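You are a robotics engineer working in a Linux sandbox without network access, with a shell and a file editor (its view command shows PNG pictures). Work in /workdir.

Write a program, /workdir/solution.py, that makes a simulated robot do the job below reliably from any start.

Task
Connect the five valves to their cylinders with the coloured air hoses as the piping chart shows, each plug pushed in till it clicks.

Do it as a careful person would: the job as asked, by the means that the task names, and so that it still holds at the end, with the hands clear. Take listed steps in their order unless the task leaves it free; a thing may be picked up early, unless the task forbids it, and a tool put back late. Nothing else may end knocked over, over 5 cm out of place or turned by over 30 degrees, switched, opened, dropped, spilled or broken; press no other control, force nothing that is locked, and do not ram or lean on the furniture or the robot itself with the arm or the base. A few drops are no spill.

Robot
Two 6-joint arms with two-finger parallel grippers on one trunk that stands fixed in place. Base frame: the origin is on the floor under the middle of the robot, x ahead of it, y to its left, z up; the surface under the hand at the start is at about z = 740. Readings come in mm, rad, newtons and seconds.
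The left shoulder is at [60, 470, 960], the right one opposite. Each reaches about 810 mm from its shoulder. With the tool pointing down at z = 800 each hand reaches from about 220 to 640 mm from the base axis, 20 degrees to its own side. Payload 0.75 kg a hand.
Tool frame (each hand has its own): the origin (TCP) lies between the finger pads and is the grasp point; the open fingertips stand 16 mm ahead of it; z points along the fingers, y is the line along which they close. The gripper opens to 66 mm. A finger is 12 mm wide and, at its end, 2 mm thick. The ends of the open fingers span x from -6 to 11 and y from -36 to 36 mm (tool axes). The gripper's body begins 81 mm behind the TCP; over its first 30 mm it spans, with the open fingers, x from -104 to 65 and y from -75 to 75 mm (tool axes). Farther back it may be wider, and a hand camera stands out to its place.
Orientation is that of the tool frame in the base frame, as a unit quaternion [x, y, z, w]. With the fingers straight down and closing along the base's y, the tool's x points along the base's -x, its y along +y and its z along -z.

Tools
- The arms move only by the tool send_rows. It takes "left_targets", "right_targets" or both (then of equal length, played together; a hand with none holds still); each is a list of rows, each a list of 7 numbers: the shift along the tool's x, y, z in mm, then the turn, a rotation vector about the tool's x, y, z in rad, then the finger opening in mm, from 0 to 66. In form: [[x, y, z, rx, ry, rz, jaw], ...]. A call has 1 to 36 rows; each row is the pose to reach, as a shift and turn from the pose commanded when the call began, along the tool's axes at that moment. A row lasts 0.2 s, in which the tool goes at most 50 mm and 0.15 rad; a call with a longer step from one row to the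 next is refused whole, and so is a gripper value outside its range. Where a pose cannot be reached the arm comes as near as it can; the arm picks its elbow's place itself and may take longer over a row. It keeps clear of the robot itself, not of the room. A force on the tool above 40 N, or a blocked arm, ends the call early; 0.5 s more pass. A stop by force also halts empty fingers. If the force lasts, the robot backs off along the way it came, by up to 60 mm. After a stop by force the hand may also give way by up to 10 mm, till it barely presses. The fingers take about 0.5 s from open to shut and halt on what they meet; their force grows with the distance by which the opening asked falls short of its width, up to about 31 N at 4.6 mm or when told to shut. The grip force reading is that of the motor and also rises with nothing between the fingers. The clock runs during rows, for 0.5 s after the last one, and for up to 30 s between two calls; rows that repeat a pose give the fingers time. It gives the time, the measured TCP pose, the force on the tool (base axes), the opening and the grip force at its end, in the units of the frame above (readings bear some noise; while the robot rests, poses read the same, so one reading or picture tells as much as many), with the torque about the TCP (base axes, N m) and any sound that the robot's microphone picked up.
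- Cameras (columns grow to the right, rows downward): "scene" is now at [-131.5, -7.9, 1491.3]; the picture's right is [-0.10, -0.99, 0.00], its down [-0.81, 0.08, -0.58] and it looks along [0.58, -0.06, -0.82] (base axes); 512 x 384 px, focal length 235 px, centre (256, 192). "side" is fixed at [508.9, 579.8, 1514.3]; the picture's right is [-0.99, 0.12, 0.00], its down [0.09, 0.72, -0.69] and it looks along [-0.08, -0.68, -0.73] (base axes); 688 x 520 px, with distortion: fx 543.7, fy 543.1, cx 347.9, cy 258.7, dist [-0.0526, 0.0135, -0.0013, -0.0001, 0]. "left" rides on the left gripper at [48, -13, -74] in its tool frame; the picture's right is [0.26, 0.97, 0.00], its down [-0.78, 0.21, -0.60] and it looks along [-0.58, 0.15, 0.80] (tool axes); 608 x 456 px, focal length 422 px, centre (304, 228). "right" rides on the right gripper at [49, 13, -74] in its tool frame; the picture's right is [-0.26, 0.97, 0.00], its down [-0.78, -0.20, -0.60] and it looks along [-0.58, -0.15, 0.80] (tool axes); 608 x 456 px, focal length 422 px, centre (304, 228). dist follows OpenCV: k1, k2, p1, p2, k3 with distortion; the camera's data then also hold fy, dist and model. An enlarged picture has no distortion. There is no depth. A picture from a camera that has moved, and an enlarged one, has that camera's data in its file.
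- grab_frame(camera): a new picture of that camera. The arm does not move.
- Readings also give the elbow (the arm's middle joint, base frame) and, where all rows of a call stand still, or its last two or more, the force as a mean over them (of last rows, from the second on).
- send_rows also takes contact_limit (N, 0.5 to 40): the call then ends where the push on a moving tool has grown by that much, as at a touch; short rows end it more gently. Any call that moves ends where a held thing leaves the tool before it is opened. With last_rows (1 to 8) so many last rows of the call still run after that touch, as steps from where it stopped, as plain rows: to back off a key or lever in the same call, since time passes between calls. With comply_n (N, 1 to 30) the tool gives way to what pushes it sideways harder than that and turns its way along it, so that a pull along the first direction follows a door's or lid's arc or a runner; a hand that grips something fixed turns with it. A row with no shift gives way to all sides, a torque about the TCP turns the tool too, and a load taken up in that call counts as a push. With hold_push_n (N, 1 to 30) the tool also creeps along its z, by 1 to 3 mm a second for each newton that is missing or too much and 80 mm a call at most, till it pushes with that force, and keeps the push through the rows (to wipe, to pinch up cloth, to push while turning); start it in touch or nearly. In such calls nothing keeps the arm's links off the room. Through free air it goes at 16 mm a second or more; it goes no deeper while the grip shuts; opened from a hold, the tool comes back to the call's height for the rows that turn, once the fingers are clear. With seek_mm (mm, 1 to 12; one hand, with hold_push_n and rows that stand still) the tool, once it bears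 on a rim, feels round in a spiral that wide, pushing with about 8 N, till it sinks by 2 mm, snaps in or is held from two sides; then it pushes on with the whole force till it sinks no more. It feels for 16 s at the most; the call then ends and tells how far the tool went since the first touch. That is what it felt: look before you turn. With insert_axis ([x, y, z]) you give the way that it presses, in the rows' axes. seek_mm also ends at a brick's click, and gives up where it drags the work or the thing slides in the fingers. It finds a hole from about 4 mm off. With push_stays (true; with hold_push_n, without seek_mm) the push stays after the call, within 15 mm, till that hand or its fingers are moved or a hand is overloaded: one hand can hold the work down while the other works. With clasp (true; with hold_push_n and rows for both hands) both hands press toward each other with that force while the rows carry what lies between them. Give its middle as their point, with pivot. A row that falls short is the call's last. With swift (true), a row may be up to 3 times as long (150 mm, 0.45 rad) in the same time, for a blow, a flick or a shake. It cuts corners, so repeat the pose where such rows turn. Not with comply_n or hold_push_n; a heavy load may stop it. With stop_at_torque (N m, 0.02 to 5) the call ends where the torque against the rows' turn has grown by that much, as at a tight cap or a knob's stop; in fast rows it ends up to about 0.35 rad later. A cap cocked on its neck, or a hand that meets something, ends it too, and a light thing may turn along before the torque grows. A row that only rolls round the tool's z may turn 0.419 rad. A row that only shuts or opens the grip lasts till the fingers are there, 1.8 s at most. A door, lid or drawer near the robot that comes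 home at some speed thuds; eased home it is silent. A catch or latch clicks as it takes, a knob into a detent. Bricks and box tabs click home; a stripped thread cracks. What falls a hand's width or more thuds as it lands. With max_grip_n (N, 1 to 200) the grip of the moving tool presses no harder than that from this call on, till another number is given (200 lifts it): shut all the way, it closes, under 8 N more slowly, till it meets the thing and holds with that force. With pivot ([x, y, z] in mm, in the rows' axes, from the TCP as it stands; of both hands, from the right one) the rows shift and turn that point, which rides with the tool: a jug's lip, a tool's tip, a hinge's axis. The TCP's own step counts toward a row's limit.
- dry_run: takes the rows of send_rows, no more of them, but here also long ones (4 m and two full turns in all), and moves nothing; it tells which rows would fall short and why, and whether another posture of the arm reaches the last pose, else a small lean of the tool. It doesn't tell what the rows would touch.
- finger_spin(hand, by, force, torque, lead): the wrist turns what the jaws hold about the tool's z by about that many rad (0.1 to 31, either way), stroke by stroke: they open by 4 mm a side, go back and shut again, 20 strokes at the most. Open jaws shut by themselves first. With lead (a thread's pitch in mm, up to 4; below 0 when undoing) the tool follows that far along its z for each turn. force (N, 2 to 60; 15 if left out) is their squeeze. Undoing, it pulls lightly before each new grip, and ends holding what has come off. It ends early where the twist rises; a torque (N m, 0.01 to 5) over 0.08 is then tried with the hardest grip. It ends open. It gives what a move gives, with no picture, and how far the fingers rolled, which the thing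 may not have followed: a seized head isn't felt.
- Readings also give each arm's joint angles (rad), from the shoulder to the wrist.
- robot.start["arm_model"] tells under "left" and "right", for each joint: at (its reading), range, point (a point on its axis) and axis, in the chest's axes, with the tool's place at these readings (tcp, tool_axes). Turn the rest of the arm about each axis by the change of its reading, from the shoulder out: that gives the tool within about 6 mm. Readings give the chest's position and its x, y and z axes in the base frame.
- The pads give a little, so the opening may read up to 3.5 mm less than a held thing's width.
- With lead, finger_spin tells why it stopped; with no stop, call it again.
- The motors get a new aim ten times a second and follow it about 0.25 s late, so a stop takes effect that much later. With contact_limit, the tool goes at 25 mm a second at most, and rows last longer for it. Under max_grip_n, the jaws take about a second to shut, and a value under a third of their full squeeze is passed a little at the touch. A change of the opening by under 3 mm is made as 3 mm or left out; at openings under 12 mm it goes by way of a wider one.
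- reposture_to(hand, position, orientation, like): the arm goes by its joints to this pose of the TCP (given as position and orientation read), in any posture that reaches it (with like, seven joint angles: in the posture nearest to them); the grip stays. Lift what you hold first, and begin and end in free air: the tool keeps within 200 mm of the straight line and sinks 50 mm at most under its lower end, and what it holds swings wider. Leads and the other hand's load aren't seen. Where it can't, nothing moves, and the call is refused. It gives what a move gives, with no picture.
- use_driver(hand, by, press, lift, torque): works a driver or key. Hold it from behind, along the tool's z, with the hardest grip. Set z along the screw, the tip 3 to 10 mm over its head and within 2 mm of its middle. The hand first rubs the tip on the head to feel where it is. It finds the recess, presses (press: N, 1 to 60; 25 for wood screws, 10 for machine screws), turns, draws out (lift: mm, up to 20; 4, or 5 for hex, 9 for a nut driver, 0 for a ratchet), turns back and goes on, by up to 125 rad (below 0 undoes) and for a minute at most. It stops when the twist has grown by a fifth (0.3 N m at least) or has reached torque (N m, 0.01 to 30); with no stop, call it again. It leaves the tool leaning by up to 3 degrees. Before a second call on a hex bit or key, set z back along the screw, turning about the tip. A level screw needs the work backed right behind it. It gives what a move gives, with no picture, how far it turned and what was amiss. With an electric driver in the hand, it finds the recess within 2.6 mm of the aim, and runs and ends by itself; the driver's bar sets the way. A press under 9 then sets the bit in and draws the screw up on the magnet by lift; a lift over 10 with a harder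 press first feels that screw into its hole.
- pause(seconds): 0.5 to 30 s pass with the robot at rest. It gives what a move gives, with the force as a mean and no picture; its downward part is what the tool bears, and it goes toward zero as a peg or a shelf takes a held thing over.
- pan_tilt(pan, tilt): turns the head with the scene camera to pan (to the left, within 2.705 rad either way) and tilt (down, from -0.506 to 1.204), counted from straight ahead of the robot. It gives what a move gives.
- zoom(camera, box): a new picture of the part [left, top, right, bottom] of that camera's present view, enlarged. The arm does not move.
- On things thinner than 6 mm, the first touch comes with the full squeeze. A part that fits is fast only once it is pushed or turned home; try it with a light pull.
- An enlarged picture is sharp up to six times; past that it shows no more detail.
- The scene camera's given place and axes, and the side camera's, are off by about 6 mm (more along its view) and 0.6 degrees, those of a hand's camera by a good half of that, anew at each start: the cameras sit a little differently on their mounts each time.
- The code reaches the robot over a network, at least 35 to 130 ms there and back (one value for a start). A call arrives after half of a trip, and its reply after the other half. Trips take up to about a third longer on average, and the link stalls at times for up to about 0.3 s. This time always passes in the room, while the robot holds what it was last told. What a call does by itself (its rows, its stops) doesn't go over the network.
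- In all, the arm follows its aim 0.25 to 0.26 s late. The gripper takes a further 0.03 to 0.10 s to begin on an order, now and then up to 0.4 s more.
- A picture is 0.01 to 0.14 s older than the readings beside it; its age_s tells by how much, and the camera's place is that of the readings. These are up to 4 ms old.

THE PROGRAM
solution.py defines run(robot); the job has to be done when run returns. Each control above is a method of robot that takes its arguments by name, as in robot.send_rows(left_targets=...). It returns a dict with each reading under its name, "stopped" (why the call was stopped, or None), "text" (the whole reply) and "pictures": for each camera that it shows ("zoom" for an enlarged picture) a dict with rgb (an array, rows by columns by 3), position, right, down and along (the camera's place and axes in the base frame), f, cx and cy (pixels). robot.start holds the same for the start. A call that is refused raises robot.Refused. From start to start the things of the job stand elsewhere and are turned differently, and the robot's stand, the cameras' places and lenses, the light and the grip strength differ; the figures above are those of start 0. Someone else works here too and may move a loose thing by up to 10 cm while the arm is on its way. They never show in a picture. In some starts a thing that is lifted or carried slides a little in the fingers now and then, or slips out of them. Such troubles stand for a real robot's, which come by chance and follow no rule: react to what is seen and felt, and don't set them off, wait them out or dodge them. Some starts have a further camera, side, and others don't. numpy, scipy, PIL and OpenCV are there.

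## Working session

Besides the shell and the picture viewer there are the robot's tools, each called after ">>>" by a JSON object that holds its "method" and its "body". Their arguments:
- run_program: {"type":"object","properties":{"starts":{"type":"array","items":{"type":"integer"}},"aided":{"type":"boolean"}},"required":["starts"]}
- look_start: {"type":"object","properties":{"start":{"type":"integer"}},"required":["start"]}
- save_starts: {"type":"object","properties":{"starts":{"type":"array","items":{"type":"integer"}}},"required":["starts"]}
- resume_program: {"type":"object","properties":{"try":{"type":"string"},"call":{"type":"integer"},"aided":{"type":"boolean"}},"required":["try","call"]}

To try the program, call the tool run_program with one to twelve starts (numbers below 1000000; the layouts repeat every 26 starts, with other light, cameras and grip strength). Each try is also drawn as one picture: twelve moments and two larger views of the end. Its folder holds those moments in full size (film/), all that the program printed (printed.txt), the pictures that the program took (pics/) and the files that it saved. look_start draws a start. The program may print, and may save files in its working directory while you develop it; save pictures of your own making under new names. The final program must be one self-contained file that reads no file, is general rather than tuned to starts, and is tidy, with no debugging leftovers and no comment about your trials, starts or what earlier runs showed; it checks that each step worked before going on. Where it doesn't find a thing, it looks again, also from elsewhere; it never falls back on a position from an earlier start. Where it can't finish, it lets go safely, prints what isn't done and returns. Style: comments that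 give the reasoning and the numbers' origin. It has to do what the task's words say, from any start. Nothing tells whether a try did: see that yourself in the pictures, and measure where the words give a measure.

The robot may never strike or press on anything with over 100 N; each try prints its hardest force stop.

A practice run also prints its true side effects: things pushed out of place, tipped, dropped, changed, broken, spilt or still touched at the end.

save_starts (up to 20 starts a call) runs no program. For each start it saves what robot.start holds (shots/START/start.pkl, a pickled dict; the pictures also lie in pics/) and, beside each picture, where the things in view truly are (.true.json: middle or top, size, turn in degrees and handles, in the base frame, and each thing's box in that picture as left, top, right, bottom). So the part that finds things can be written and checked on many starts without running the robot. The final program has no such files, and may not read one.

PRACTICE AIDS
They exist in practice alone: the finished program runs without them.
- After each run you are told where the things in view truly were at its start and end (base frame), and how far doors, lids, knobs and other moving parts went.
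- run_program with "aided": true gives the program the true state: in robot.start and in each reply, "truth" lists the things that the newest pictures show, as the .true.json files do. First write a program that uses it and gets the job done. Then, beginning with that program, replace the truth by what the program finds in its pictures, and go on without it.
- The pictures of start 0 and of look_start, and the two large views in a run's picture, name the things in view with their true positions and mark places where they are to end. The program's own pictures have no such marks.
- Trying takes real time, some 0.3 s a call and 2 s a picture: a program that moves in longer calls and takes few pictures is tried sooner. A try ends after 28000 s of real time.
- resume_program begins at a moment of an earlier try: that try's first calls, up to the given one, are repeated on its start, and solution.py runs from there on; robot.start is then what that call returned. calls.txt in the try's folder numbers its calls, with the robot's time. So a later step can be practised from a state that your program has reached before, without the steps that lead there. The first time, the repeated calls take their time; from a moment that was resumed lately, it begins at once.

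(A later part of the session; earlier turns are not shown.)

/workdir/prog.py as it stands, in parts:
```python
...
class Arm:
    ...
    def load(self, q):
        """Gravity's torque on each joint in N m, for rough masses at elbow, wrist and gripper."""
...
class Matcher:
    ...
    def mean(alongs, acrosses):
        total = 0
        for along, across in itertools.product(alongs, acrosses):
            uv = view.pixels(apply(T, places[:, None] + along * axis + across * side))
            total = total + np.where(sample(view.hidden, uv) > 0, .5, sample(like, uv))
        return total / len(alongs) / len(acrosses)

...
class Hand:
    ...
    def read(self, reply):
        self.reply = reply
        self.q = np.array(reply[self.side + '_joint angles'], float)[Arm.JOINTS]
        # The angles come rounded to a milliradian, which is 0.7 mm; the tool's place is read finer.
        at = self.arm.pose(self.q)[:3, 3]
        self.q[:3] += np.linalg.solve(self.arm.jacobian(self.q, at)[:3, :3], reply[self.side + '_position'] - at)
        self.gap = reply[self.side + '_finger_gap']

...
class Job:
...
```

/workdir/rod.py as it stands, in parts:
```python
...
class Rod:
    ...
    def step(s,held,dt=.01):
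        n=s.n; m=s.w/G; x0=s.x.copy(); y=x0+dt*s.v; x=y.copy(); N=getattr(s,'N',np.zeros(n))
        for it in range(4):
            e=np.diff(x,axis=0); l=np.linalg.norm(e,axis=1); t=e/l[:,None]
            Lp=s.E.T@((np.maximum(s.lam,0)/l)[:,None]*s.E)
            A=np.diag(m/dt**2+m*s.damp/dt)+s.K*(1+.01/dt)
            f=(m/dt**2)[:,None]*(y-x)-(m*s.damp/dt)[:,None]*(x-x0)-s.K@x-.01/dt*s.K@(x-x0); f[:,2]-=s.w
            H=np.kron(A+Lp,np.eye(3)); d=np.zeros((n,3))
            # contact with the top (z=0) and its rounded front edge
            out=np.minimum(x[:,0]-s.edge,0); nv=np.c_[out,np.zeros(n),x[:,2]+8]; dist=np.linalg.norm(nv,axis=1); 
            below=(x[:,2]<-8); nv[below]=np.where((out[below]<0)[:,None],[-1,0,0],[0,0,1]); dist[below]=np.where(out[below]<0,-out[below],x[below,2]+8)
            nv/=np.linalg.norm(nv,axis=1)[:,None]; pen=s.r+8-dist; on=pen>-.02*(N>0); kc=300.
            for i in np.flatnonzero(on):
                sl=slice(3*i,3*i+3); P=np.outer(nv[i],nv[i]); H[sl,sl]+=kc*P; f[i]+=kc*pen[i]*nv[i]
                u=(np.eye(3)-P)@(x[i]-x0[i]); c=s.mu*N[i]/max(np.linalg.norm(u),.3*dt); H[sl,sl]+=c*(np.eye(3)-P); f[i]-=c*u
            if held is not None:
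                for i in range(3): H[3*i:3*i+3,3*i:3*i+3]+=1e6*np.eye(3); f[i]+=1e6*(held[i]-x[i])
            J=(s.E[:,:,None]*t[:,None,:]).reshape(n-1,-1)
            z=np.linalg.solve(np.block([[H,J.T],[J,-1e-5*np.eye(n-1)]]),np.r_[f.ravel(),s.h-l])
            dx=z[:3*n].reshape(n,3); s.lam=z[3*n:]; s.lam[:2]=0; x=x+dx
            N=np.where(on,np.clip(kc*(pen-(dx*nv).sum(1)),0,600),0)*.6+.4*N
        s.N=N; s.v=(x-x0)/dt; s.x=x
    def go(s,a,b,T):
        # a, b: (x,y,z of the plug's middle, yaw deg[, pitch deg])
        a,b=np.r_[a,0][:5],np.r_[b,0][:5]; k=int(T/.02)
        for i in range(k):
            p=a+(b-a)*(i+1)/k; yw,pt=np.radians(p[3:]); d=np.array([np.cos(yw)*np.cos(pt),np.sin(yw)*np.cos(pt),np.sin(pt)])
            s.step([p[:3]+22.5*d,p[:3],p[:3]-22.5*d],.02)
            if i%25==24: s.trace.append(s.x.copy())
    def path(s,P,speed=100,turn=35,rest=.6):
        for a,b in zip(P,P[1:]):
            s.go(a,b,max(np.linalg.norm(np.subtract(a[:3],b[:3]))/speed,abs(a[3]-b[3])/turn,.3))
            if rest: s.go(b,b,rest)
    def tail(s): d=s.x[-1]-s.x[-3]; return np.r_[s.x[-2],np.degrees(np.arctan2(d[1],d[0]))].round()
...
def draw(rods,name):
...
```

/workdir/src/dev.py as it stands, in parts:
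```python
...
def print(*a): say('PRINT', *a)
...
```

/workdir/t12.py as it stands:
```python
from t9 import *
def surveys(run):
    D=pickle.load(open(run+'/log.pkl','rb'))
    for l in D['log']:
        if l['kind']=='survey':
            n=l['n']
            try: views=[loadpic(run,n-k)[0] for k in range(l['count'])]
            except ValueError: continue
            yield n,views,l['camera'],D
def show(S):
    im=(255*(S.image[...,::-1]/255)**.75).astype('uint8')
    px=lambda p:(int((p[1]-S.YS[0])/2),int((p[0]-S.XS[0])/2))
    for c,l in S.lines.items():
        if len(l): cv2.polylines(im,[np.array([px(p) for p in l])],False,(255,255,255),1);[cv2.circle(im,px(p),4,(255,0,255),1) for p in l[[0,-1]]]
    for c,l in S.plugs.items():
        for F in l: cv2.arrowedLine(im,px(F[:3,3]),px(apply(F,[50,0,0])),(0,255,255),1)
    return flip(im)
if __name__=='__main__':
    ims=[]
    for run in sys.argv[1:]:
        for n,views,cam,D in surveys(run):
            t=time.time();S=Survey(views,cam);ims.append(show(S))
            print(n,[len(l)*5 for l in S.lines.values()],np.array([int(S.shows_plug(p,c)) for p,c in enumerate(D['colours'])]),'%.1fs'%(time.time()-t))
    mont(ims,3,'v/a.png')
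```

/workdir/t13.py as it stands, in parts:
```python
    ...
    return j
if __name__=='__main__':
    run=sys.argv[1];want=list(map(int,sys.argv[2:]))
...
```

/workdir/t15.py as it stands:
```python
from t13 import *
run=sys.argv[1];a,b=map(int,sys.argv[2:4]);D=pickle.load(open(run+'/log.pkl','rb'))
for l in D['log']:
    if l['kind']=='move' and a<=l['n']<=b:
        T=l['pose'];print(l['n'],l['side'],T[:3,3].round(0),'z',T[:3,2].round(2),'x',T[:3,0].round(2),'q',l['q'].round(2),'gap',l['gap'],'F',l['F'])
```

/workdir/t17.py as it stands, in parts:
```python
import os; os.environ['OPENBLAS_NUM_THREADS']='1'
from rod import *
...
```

```bash
cd /workdir && cat > t19.py <<'E'
import os; os.environ['OPENBLAS_NUM_THREADS']='1'
from rod import *
import sys,copy,functools
ENS=[(135,130,.7,0,0),(150,100,.5,-25,0),(125,130,1.,25,0),(140,130,.9,0,30),(140,130,.55,0,-30)]
@functools.lru_cache(None)
def hung(L,plug,mu):
    r=Rod(np.array([[22.5,0,490],[-482,0,490]]),L=L,plug=plug,mu=mu,edge=-300,damp=4,free=415); r.edge=-1e9; r.go((0,0,490,0),(0,0,490,0),4); return r
def lay(P,e,keep=False):
    # left-hand side: y is outward, inward yaw is negative
    P=[(x,u,z,-yaw,-p) for x,u,z,yaw,p in P]+[(-85,0,41,0,0),(-9,0,39,0,0)]
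    r=copy.deepcopy(hung(*e[:3])); r.edge=-300; r.damp=1.5; a=np.radians(P[0][3]); R=np.array([[np.cos(a),-np.sin(a),0],[np.sin(a),np.cos(a),0],[0,0,1]])
    r.x=r.x@R.T+[P[0][0],P[0][1],0]; r.x[:,:2]+=np.outer(((490-r.x[:,2])/400)**2,e[3:]); r.v*=0; r.trace=[]
    r.path(P,speed=90,rest=0); r.go(P[-1],P[-1],1); T=np.array(r.trace+[r.x])
    return r, r.tail(), T[...,0][T[...,2]<25].min(), T[...,1].max()
def report(P):
    rs=[lay(P,e) for e in ENS]; print(P); print('   ',*['%s %.0f %.0f |'%(t[[0,1,3]].astype(int),x,u) for r,t,x,u in rs]); return rs[0][0]
if __name__=='__main__':
    draw([report(P) for P in [
     [(-150,210,490,80,0),(-150,200,400,80,0),(-150,90,300,80,0),(-140,0,200,60,10),(-115,0,120,25,10)],
     [(-130,210,490,85,0),(-130,200,400,85,0),(-130,60,300,85,0),(-130,-50,200,80,0),(-115,-30,110,35,10)],
     [(-130,160,490,85,0),(-130,150,400,85,0),(-130,30,300,85,0),(-130,-60,200,80,0),(-115,-30,110,35,10)],
     [(-170,160,490,85,0),(-170,150,400,85,0),(-170,30,300,85,0),(-150,-60,200,70,0),(-100,-20,110,25,10)],
     [(-170,210,490,85,0),(-170,200,400,85,0),(-150,60,300,75,0),(-100,-20,200,45,10),(-90,0,110,15,10)],
     [(-110,200,490,85,0),(-110,190,400,85,0),(-100,50,300,75,0),(-90,-20,200,45,10),(-90,0,110,15,10)],
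    ]],'v/a.png')
E
time python3 t19.py
```

```text
[(-150, 210, 490, 80, 0), (-150, 200, 400, 80, 0), (-150, 90, 300, 80, 0), (-140, 0, 200, 60, 10), (-115, 0, 120, 25, 10)]
    [-189  313   67] -275 362 | [-217  347   92] -230 414 | [-119  344   74] -206 365 | [-191  312   67] -277 361 | [-213  329   81] -268 365 |
[(-130, 210, 490, 85, 0), (-130, 200, 400, 85, 0), (-130, 60, 300, 85, 0), (-130, -50, 200, 80, 0), (-115, -30, 110, 35, 10)]
    [-147  324   59] -244 358 | [-182  352   82] -223 400 | [-119  322   59] -219 357 | [-155  315   57] -251 357 | [-157  348   72] -228 371 |
[(-130, 160, 490, 85, 0), (-130, 150, 400, 85, 0), (-130, 30, 300, 85, 0), (-130, -60, 200, 80, 0), (-115, -30, 110, 35, 10)]
    [-194  303   66] -272 324 | [-199  347   86] -233 378 | [-88 321  63] -201 341 | [-189  289   60] -275 311 | [-159  344   72] -233 366 |
[(-170, 160, 490, 85, 0), (-170, 150, 400, 85, 0), (-170, 30, 300, 85, 0), (-150, -60, 200, 70, 0), (-100, -20, 110, 25, 10)]
    [-247  292   79] -287 314 | [-238  336   95] -246 376 | [-143  308   60] -211 328 | [-229  281   69] -286 311 | [-225  323   83] -265 346 |
[(-170, 210, 490, 85, 0), (-170, 200, 400, 85, 0), (-150, 60, 300, 75, 0), (-100, -20, 200, 45, 10), (-90, 0, 110, 15, 10)]
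    [-192  315   68] -261 357 | [-214  345   90] -233 380 | [-172  304   56] -252 356 | [-195  311   67] -258 356 | [-205  327   78] -257 361 |
[(-110, 200, 490, 85, 0), (-110, 190, 400, 85, 0), (-100, 50, 300, 75, 0), (-90, -20, 200, 45, 10), (-90, 0, 110, 15, 10)]
    [-138  306   52] -247 347 | [-195  347   84] -234 370 | [-144  290   50] -243 347 | [-136  300   48] -247 346 | [-172  333   71] -243 354 |
real	0m19.475s
user	0m19.408s
sys	0m0.060s
```

View /workdir/v/a.png

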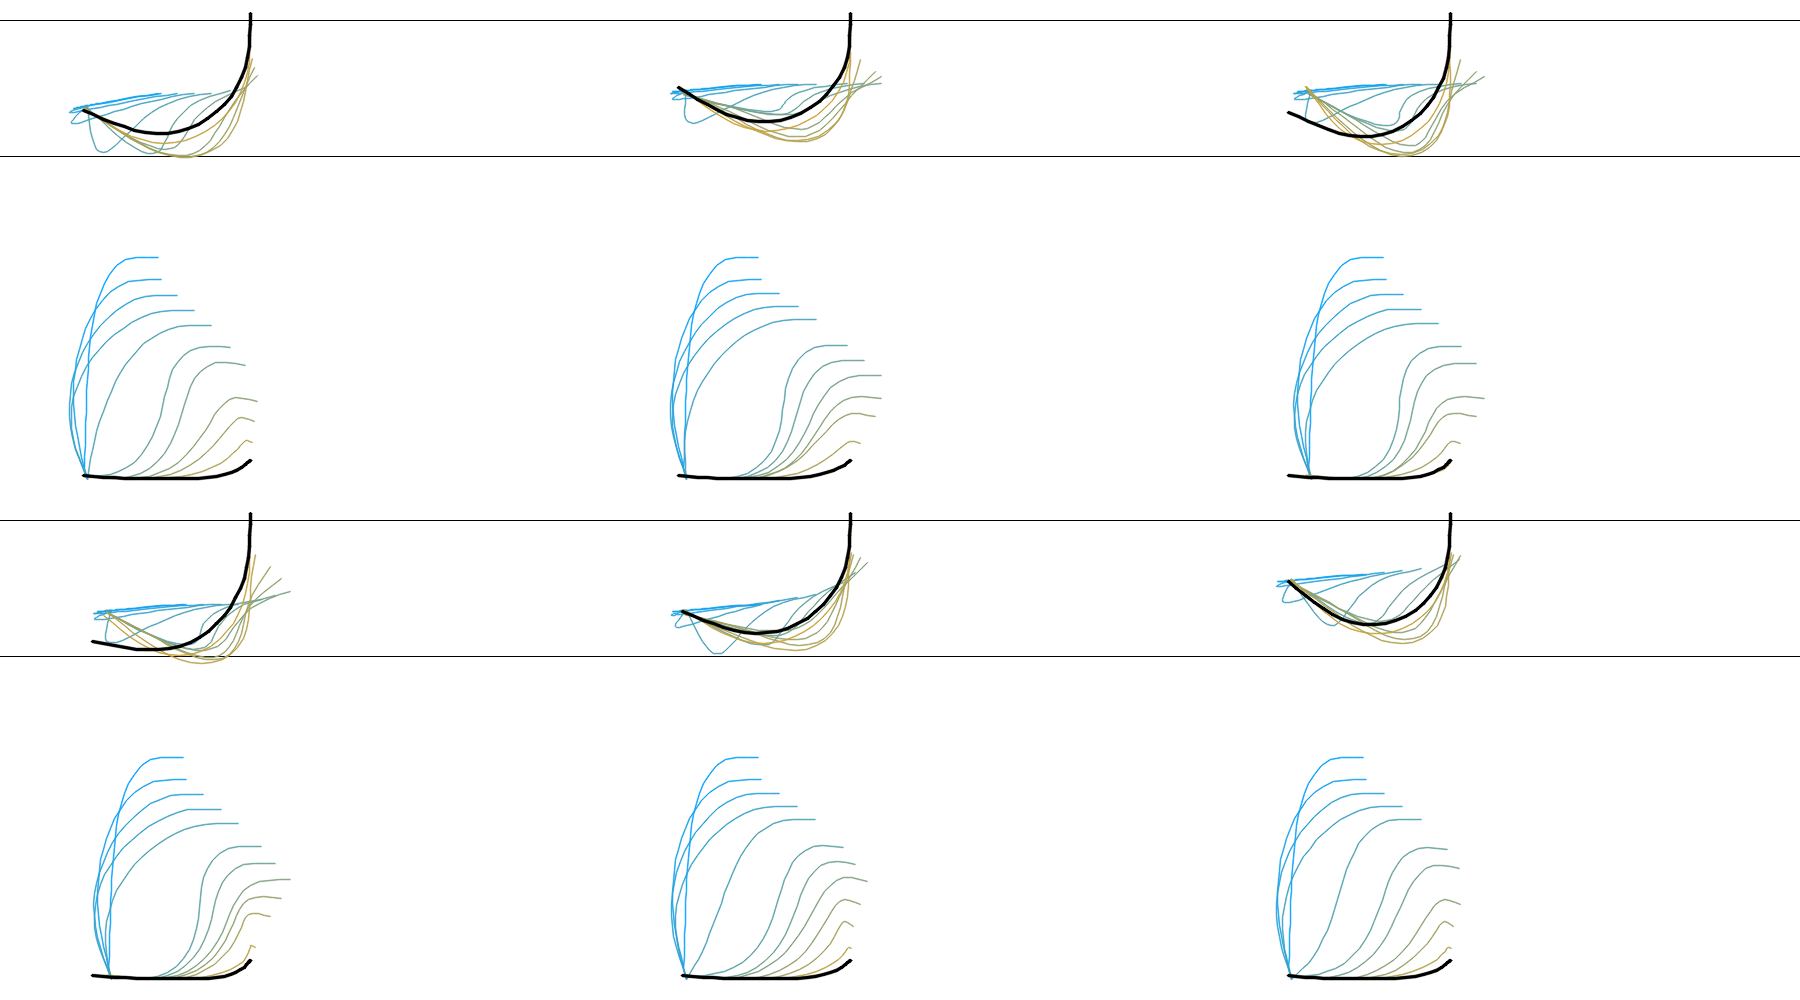

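```bash
cd /workdir && cat > t20.py <<'E'
from t19 import *
import t19
from multiprocessing import Pool
E=[(135,130,.75,0,0),(148,100,.6,-25,-15),(128,130,1.,20,20),(140,130,.8,-20,25)]
lo=np.array([-210,130,60, -200,-20,330,60, -180,-90,170,35, -130,-70,100,5.]);hi=np.array([-100,260,90, -90,240,420,90, -80,120,320,85, -75,50,170,45.])
def P(v): v=[int(round(a)) for a in v]; return [(v[0],v[1],490,v[2],0),(*v[3:7],0),(*v[7:11],10),(*v[11:15],10)]
def cost(v):
    c=[]
    for e in E:
        r,t,x,u=lay(P(v),e); c.append(2*max(0,-240-x)+abs(t[0]+180)/3+max(0,t[1]-300)+max(0,u-330)/2+max(0,abs(t[3]-75)-10))
    return np.mean(c)+.5*max(c)
if __name__=='__main__':
    rng=np.random.default_rng(0); m=np.array([-160,200,85,-160,180,400,85,-130,40,280,70,-90,-20,150,25.]); sd=(hi-lo)/6
    with Pool(2) as p:
        for g in range(14):
            V=np.clip(m+sd*rng.normal(size=(22,15)),lo,hi); V[0]=m; c=np.array(p.map(cost,V)); k=c.argsort()[:6]
            sd=.7*sd+.3*np.sqrt(((V[k]-m)**2).mean(0)); m=V[k].mean(0); print(g,'%.0f %.0f'%(c[0],c.min()),m.round().astype(int).tolist(),flush=True)
    draw([report(P(m))],'v/a.png')
E
time python3 t20.py | tail -6
```

```text
10 72 72 [-172, 169, 85, -123, 195, 418, 83, -104, 3, 268, 65, -78, -50, 154, 35]
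11 73 69 [-168, 169, 84, -127, 195, 419, 82, -107, 0, 258, 66, -79, -52, 157, 33]
12 71 69 [-171, 163, 86, -129, 197, 419, 82, -111, -8, 260, 67, -79, -51, 157, 32]
13 70 69 [-175, 156, 84, -127, 197, 420, 80, -105, -11, 268, 67, -78, -53, 156, 32]
[(-175, 156, 490, 84, 0), (-127, 197, 420, 80, 0), (-105, -11, 268, 67, 10), (-78, -53, 156, 32, 10)]
    [-157  307   56] -243 328 | [-220  342   90] -230 369 | [-157  286   48] -242 325 | [-153  319   58] -231 338 | [-202  328   77] -246 350 |
real	7m16.501s
user	13m40.337s
sys	0m0.198s
```

```bash
cd /workdir && python3 t15.py runs/023_start8 199 205 | cut -c1-150; python3 t15.py runs/023_start8 234 240 | cut -c1-150;  python3 t15.py runs/023_start8 252 258 | cut -c1-150; sed -n '/^\[196 /,/^\[205 /p' runs/023_start8/dev.txt | grep spot | cut -c1-120; grep -E "^ *(20[2-5]|23[7-9]) " runs/023_start8/calls.txt | cut -c1-200
```

```text
199 left [-30. 203.  -0.] z [ 0.59 -0.01 -0.81] x [ 0.01  1.   -0.  ] q [ 0.81  0.61  1.84 -1.16  0.5   0.25] gap 27.2 F [-4.0, 5.2, 2.6]
201 left [-30. 202.  -9.] z [ 0.59 -0.   -0.81] x [-0.    1.   -0.01] q [ 0.81  0.63  1.84 -1.2   0.5   0.3 ] gap 27.2 F [-4.2, 3.6, 3.6]
202 left [-31. 202. -16.] z [ 0.59 -0.   -0.81] x [ 0.  1. -0.] q [ 0.81  0.65  1.84 -1.23  0.5   0.33] gap 27.2 F [-4.4, 4.1, 4.2]
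203 left [-30. 201. -18.] z [ 0.59 -0.   -0.81] x [ 0.  1. -0.] q [ 0.81  0.66  1.83 -1.23  0.5   0.33] gap 27.2 F [-9.2, 9.1, 11.2]
204 left [-29. 200. -18.] z [ 0.6 -0.  -0.8] x [0.01 1.   0.  ] q [ 0.82  0.66  1.83 -1.25  0.5   0.35] gap 27.2 F [-17.7, 12.4, 23.5]
234 right [ -35. -233.  -10.] z [ 0.59 -0.03 -0.81] x [ 0.01  1.   -0.03] q [ 0.64  0.51  2.12 -1.5   0.38 -2.62] gap 27.2 F [0.9, 1.1, 2.9]
235 right [ -34. -235.  -16.] z [ 0.59 -0.03 -0.81] x [ 0.01  1.   -0.03] q [ 0.63  0.52  2.12 -1.55  0.38 -2.58] gap 27.2 F [-1.1, 1.3, 2.9]
236 right [ -34. -236.  -18.] z [ 0.59 -0.03 -0.81] x [ 0.01  1.   -0.03] q [ 0.63  0.53  2.12 -1.56  0.38 -2.57] gap 27.2 F [-11.0, -5.0, 15.0]
237 right [ -34. -236.  -19.] z [ 0.6  -0.04 -0.8 ] x [ 0.01  1.   -0.04] q [ 0.64  0.53  2.12 -1.57  0.39 -2.56] gap 27.4 F [-21.4, -11.2, 29.6]
238 right [ -34. -234.  -21.] z [ 0.59 -0.04 -0.8 ] x [ 0.01  1.   -0.04] q [ 0.64  0.54  2.12 -1.58  0.39 -2.55] gap 19.1 F [-14.9, -8.8, 19.3]
240 right [ -33. -234.  -20.] z [ 0.6  -0.04 -0.8 ] x [ 0.01  1.   -0.04] q [ 0.64  0.54  2.12 -1.59  0.4  -2.53] gap 19.3 F [-0.3, -0.1, 0.5]
252 left [-29. 201. -10.] z [ 0.59 -0.01 -0.81] x [ 0.02  1.   -0.  ] q [ 0.81  0.64  1.84 -1.21  0.49  0.3 ] gap 26.8 F [-4.2, 3.3, 4.3]
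253 left [-29. 201. -13.] z [ 0.59 -0.01 -0.8 ] x [ 0.02  1.   -0.  ] q [ 0.81  0.65  1.84 -1.23  0.49  0.32] gap 26.8 F [-1.7, 2.4, 4.8]
254 left [-28. 201. -18.] z [ 0.6  -0.01 -0.8 ] x [ 0.02  1.   -0.  ] q [ 0.81  0.66  1.84 -1.26  0.48  0.35] gap 26.8 F [-6.1, 3.9, 8.8]
255 left [-28. 201. -18.] z [ 0.6  -0.01 -0.8 ] x [ 0.02  1.   -0.  ] q [ 0.81  0.66  1.84 -1.29  0.49  0.37] gap 26.8 F [-12.6, 8.8, 21.1]
256 left [-29. 200. -21.] z [ 0.6  -0.01 -0.8 ] x [ 0.02  1.   -0.  ] q [ 0.81  0.67  1.83 -1.27  0.49  0.36] gap 18.4 F [-10.7, 8.0, 15.2]
257 left [-29. 200. -21.] z [ 0.6  -0.01 -0.8 ] x [0.02 1.   0.  ] q [ 0.81  0.67  1.83 -1.28  0.49  0.36] gap 18.7 F [-16.8, 11.7, 24.5]
258 left [-28. 199. -22.] z [ 0.6  -0.01 -0.8 ] x [ 0.02  1.   -0.  ] q [ 0.81  0.67  1.83 -1.3   0.49  0.39] gap 13.9 F [-7.1, 7.1, 17.1]
[198 301s]  spot [-23.  212.6 -31.7] yaw 90 pitch -0.1 moved [ 1.6 -0.4 -0.4]
[200 303s]  spot [-23.4 212.8 -31.5] yaw 90 pitch -0.4 moved [-0.4  0.2  0.3]
202 305.5 s send_rows
203 306.5 s send_rows
204 307.4 s send_rows
205 308.2 s send_rows
237 359.8 s send_rows
238 361.1 s send_rows
239 362.2 s send_rows
```

```bash
cd /workdir && cat > t21.py <<'E'
from t19 import *
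from multiprocessing import Pool
def path(x,u): return [(x+17,u-120,490,82,0),(x+17,u-120,415,82,0),(.7*x,u-330,268,67,10),(-80,max(u-370,-60),156,32,10)]
def f(a):
    rs=[lay(path(*a),e) for e in ENS]; return str(a)+' '+' '.join('%s %.0f %.0f |'%(t[[0,1,3]].astype(int),x,u) for r,t,x,u in rs)
with Pool(2) as p: print('\n'.join(p.map(f,[(-120,280),(-150,280),(-150,315),(-150,350),(-185,290),(-185,330),(-215,310),(-215,345),(-235,345)])))
E
python3 t21.py; python3 -c "
from t13 import *
j=Job(type('R',(),dict(start=pickle.load(open('shots/0/start.pkl','rb')),Refused=Exception)));print(j.hands[0].arm.range.T)"
```

```text
(-120, 280) [-159  301   57] -249 319 | [-221  340   90] -236 366 | [-135  255   33] -247 297 | [-149  287   50] -247 304 | [-191  326   74] -243 347 |
(-150, 280) [-197  301   66] -259 322 | [-246  333   96] -248 364 | [-165  256   39] -260 297 | [-184  287   58] -256 306 | [-222  322   82] -253 344 |
(-150, 315) [-156  307   56] -243 332 | [-224  340   91] -233 368 | [-165  290   51] -243 332 | [-157  302   54] -242 331 | [-192  331   76] -239 353 |
(-150, 350) [-158  336   67] -231 367 | [-185  352   83] -216 384 | [-168  321   63] -233 367 | [-160  332   65] -233 366 | [-161  345   72] -226 377 |
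(-185, 290) [-217  299   71] -265 321 | [-271  323  102] -276 359 | [-201  267   53] -271 306 | [-202  285   62] -265 306 | [-240  319   87] -260 342 |
(-185, 330) [-190  321   70] -249 347 | [-238  336   94] -239 368 | [-202  306   65] -248 346 | [-192  317   69] -247 346 | [-193  331   76] -245 357 |
(-215, 310) [-219  307   74] -262 328 | [-278  319  104] -284 356 | [-209  290   62] -261 326 | [-220  302   72] -265 326 | [-231  321   84] -258 343 |
(-215, 345) [-221  334   85] -250 362 | [-245  336   97] -247 379 | [-210  321   74] -244 361 | [-222  331   83] -249 361 | [-225  338   89] -246 372 |
(-235, 345) [-241  334   92] -259 363 | [-263  328  101] -268 379 | [-231  321   81] -251 361 | [-241  333   91] -256 361 | [-246  334   95] -252 372 |
[[-3.05 -1.82  0.03 -3.05 -1.83 -3.05]
 [ 3.05  1.22  3.11  3.05  2.2   3.05]]
```

```bash
cd /workdir && python3 - <<'E'
s=open('rod.py').read()
s=s.replace("for i in range(3): H[3*i:3*i+3,3*i:3*i+3]+=1e6*np.eye(3); f[i]+=1e6*(held[i]-x[i])","for i,p in (held.items() if isinstance(held,dict) else enumerate(held)): k=1e6 if i<3 else 3e3; H[3*i:3*i+3,3*i:3*i+3]+=k*np.eye(3); f[i]+=k*(p-x[i])")
open('rod.py','w').write(s)
E
cat > t22.py <<'E'
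from t19 import *
from multiprocessing import Pool
def resting(along,R):
    turn=min((along-45)/R,np.pi/2); return np.array([-45-R*np.sin(turn),R*(1-np.cos(turn))+along-45-turn*R,3,np.pi-turn])
def f(a):
    node,R,lift=a; out=[]
    for L,plug,mu,_,_ in ENS[:3]:
        r=Rod(np.array([[13,0,39],[-492,0,39]]),L=L,plug=plug,mu=mu,edge=-292,damp=6,free=415); r.go((-9,0,39,0),(-9,0,39,0),.01)
        port={0:np.array([13.5,0,39]),1:np.array([-9.,0,39]),2:np.array([-31.5,0,39])}
        m=r.mu; r.mu=.1; [r.step(port,.02) for _ in range(120)]; r.mu=m; r.damp=1.5; t0=r.tail()
        c=(r.x[node]+r.x[node+1])/2; along=r.h[:node].sum()+11-13.5; A=np.r_[c[:2],3,np.pi]; B=resting(along,R); up=np.array([0,0,1,0]); worst=0
        P=[np.r_[c,np.pi],A,A+45*up,A+lift*up+[lift/4,0,0,0],B+lift*up,B]
        for p,q in zip(P,P[1:]):
            for i in range(70):
                v=p+(q-p)*(i+1)/70; d=np.array([np.cos(v[3]),np.sin(v[3]),0])*10.9; r.step({**port,node:v[:3]-d,node+1:v[:3]+d},.02); worst=max(worst,r.lam[4])
        t1=r.tail(); [r.step(port,.02) for _ in range(80)]; out.append('%s -> %s %.0f|'%(t1.astype(int),r.tail().astype(int),worst))
    return '%s along %.0f t0 %s '%(a,along,t0[[0,2]])+' '.join(out)
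with Pool(2) as p: print('\n'.join(p.map(f,[(n,R,l) for n in (8,10) for R in (90,130) for l in (45,80)])))
E
python3 t22.py
```

```text
(8, 90, 45) along 174 t0 [-368. -152.] [-374   76  -53 -156] -> [-370  152 -116  148] 20327| [-383  194  -31  168] -> [-368  220  -71  136] 19955| [-359   14  -62 -144] -> [-354    3  -61 -134] 19971|
(8, 90, 80) along 174 t0 [-368. -152.] [-365   35  -52 -146] -> [-388  118 -118  156] 20327| [-362  243  -16  157] -> [-337  275  -18  122] 19955| [-341   16  -43 -133] -> [-338    8  -36 -126] 19971|
(8, 130, 45) along 174 t0 [-368. -152.] [-393   70 -103 -171] -> [-376  132 -118  152] 20327| [-396  198  -53  155] -> [-369  221  -69  137] 19955| [-356  -30  -89 -134] -> [-372   57 -147  166] 19971|
(8, 130, 80) along 174 t0 [-368. -152.] [-395   85 -102 -176] -> [-374  142 -117  150] 20327| [-403  184  -53  159] -> [-383  203  -71  142] 19955| [-364    7  -93 -139] -> [-354  111 -133  151] 19971|
(10, 90, 45) along 217 t0 [-368. -152.] [-346  195  -12 -178] -> [-340  275  -30  125] 12990| [-321  267    1  161] -> [-311  297    0  114] 12357| [-337   98  -16 -147] -> [-352  233  -66  132] 12956|
(10, 90, 80) along 217 t0 [-368. -152.] [-344  209  -12  177] -> [-339  280  -30  127] 12990| [-320  268    1  160] -> [-311  297    0  114] 12357| [-337   86  -21 -148] -> [-360  207  -91  141] 12956|
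(10, 130, 45) along 217 t0 [-368. -152.] [-381  178  -50  173] -> [-367  214  -82  142] 12990| [-380  213  -29  162] -> [-354  254  -43  129] 12357| [-375   97  -60 -160] -> [-356  198  -96  137] 12956|
(10, 130, 80) along 217 t0 [-368. -152.] [-377  211  -35  163] -> [-351  250  -58  132] 12990| [-355  260  -16  147] -> [-337  282  -18  125] 12357| [-379  142  -57 -172] -> [-360  207  -90  141] 12956|
```

```bash
cd /workdir && wc -l src/*.py && cat src/p1_geometry.py
```

```text
  121 src/dev.py
  161 src/p1_geometry.py
  197 src/p2_vision.py
  238 src/p3_models.py
  215 src/p4_scene.py
  235 src/p5_hand.py
  182 src/p6_plan.py
  558 src/p7_job.py
   29 src/x1.py
 1936 total
import collections
import contextlib
import itertools

import cv2
import numpy as np
from scipy.optimize import least_squares
from scipy.sparse.csgraph import dijkstra
from scipy.spatial import KDTree
from scipy.spatial.transform import Rotation

X, Y, Z = np.eye(3)
DEG = np.pi / 180


# ---------------------------------------------------------------- geometry

def unit(v):
    v = np.asarray(v, float)
    return v / (np.linalg.norm(v) + 1e-12)


def wrap(angle):
    return (angle + np.pi) % (2 * np.pi) - np.pi


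def spin(axis, angle):
    """Rotation matrix about a unit axis."""
    x, y, z = axis
    c, s = np.cos(angle), np.sin(angle)
    k = 1 - c
    return np.array([[c + x * x * k, x * y * k - z * s, x * z * k + y * s],
                     [x * y * k + z * s, c + y * y * k, y * z * k - x * s],
                     [x * z * k - y * s, y * z * k + x * s, c + z * z * k]])


def nearest_rotation(M):
    u, _, v = np.linalg.svd(M)
    return u @ v


def angle_about(axis, u, v):
    """The turn about an axis that takes u toward v."""
    x, y, z = axis
    across = np.array([y * u[2] - z * u[1], z * u[0] - x * u[2], x * u[1] - y * u[0]])
    return np.arctan2(across @ v, u @ v - (axis @ u) * (axis @ v))


def frame(R=np.eye(3), p=(0, 0, 0)):
    T = np.eye(4)
    T[:3, :3], T[:3, 3] = R, p
    return T


def inverse(T):
    return frame(T[:3, :3].T, -T[:3, :3].T @ T[:3, 3])


def apply(T, points):
    return np.asarray(points, float) @ T[:3, :3].T + T[:3, 3]


def nudge(x):
    """The frame for six numbers: a shift and a rotation vector."""
    return frame(spin(unit(x[3:6]), np.linalg.norm(x[3:6])), x[:3])


def numbers(T):
    """The reverse of nudge."""
    return np.r_[T[:3, 3], Rotation.from_matrix(T[:3, :3]).as_rotvec()]


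def shifted(T, by):
    return frame(T[:3, :3], T[:3, 3] + by)


def between(A, B, share):
    """The pose part of the way from A to B: straight, and turning evenly."""
    return A @ nudge(share * numbers(inverse(A) @ B))


def heading(T):
    return np.arctan2(T[1, 0], T[0, 0])


def spread(shift, turn):
    """Covariance of a nudge from standard deviations in mm and degrees."""
    return np.diag(np.r_[np.broadcast_to(shift, 3), np.broadcast_to(turn, 3) * DEG] ** 2)


class Arm:
    """Kinematics of one arm as its motors see it, in the base frame."""

    JOINTS = [0, 1, 3, 4, 5, 6]  # the readings hold a seventh angle that never moves

    def __init__(self, start, side):
        model = start['arm_model'][side]
        chest = frame(np.array(start['chest axes'], float).T, start['chest position'])
        pick = lambda name: np.array(model[name], float)[self.JOINTS]
        self.at, self.range = pick('at'), pick('range')
        self.points = apply(chest, pick('point'))
        self.axes = np.array([unit(chest[:3, :3] @ a) for a in pick('axis')])
        self.tool = chest @ frame(nearest_rotation(np.array(model['tool_axes']).T), model['tcp'])
        self.wrist = apply(inverse(self.tool), self.points[4])

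    def chain(self, q):
        """The tool's pose, and a point and the direction of each joint's axis."""
        R, t, points, axes = np.eye(3), np.zeros(3), [], []
        for axis, point, angle in zip(self.axes, self.points, q - self.at):
            points.append(R @ point + t)
            axes.append(R @ axis)
            turn = spin(axis, angle)
            t, R = t + R @ (point - turn @ point), R @ turn
        return frame(R, t) @ self.tool, np.array(points), np.array(axes)

    def pose(self, q):
        return self.chain(q)[0]

    def jacobian(self, q, at):
        """Shift of a point on the tool (rows 0-2) and turn (rows 3-5) per radian of each joint."""
        _, points, axes = self.chain(q)
        return np.vstack([np.cross(axes, at - points).T, axes.T])

    def load(self, q):
        """Gravity's torque on each joint in N m, for rough masses at elbow, wrist and gripper."""
        T, points, axes = self.chain(q)
        weights = ((2, points[2], 7.), (3, points[4], 7.), (6, apply(T, [-10, 0, -120]), 8.))
        torque = np.zeros(6)
        for carriers, place, newtons in weights:
            torque[:carriers] += (np.cross(place - points, -newtons * Z) * axes).sum(1)[:carriers]
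        return torque / 1000

    def angles(self, T):
        """Joint angles for a tool pose, elbow up and wrist bent down; None beyond the arm's length."""
        a, at = self.axes, self.at
        shoulder, elbow, wrist = self.points[[1, 2, 4]]
        goal = apply(T, self.wrist) - shoulder
        upper, fore = elbow - shoulder, wrist - elbow
        bend = (goal @ goal - upper @ upper - fore @ fore) / (2 * np.sqrt((upper @ upper) * (fore @ fore)))
        if abs(bend) > 1:
            return None
        d = np.zeros(6)
        d[0] = angle_about(a[0], wrist - shoulder, goal)
        bent = angle_about(a[2], upper, fore)
        d[2] = np.sign(bent) * np.arccos(bend) - bent
        R0, R2 = spin(a[0], d[0]), spin(a[2], d[2])
        d[1] = angle_about(a[1], upper + R2 @ fore, R0.T @ goal)
        rest = (R0 @ spin(a[1], d[1]) @ R2).T @ T[:3, :3] @ self.tool[:3, :3].T
        along = rest @ a[5]
        tip, tipped = np.arccos(np.clip(a[3] @ along, -1, 1)), angle_about(a[4], a[3], a[5])
        d[4] = max(wrap(at[4] + k * tip - tipped) for k in (1, -1)) - at[4]
        R4 = spin(a[4], d[4])
        d[3] = angle_about(a[3], R4 @ a[5], along)
        d[5] = angle_about(a[5], a[4], (spin(a[3], d[3]) @ R4).T @ rest @ a[4])
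        return wrap(at + d)

    def room(self, q):
        """Radians to the nearest joint limit, or to the straight wrist at which the arm sticks."""
        if q is None:
            return -1.
        return min((q - self.range[:, 0]).min(), (self.range[:, 1] - q).min(), q[4] - .2)
```

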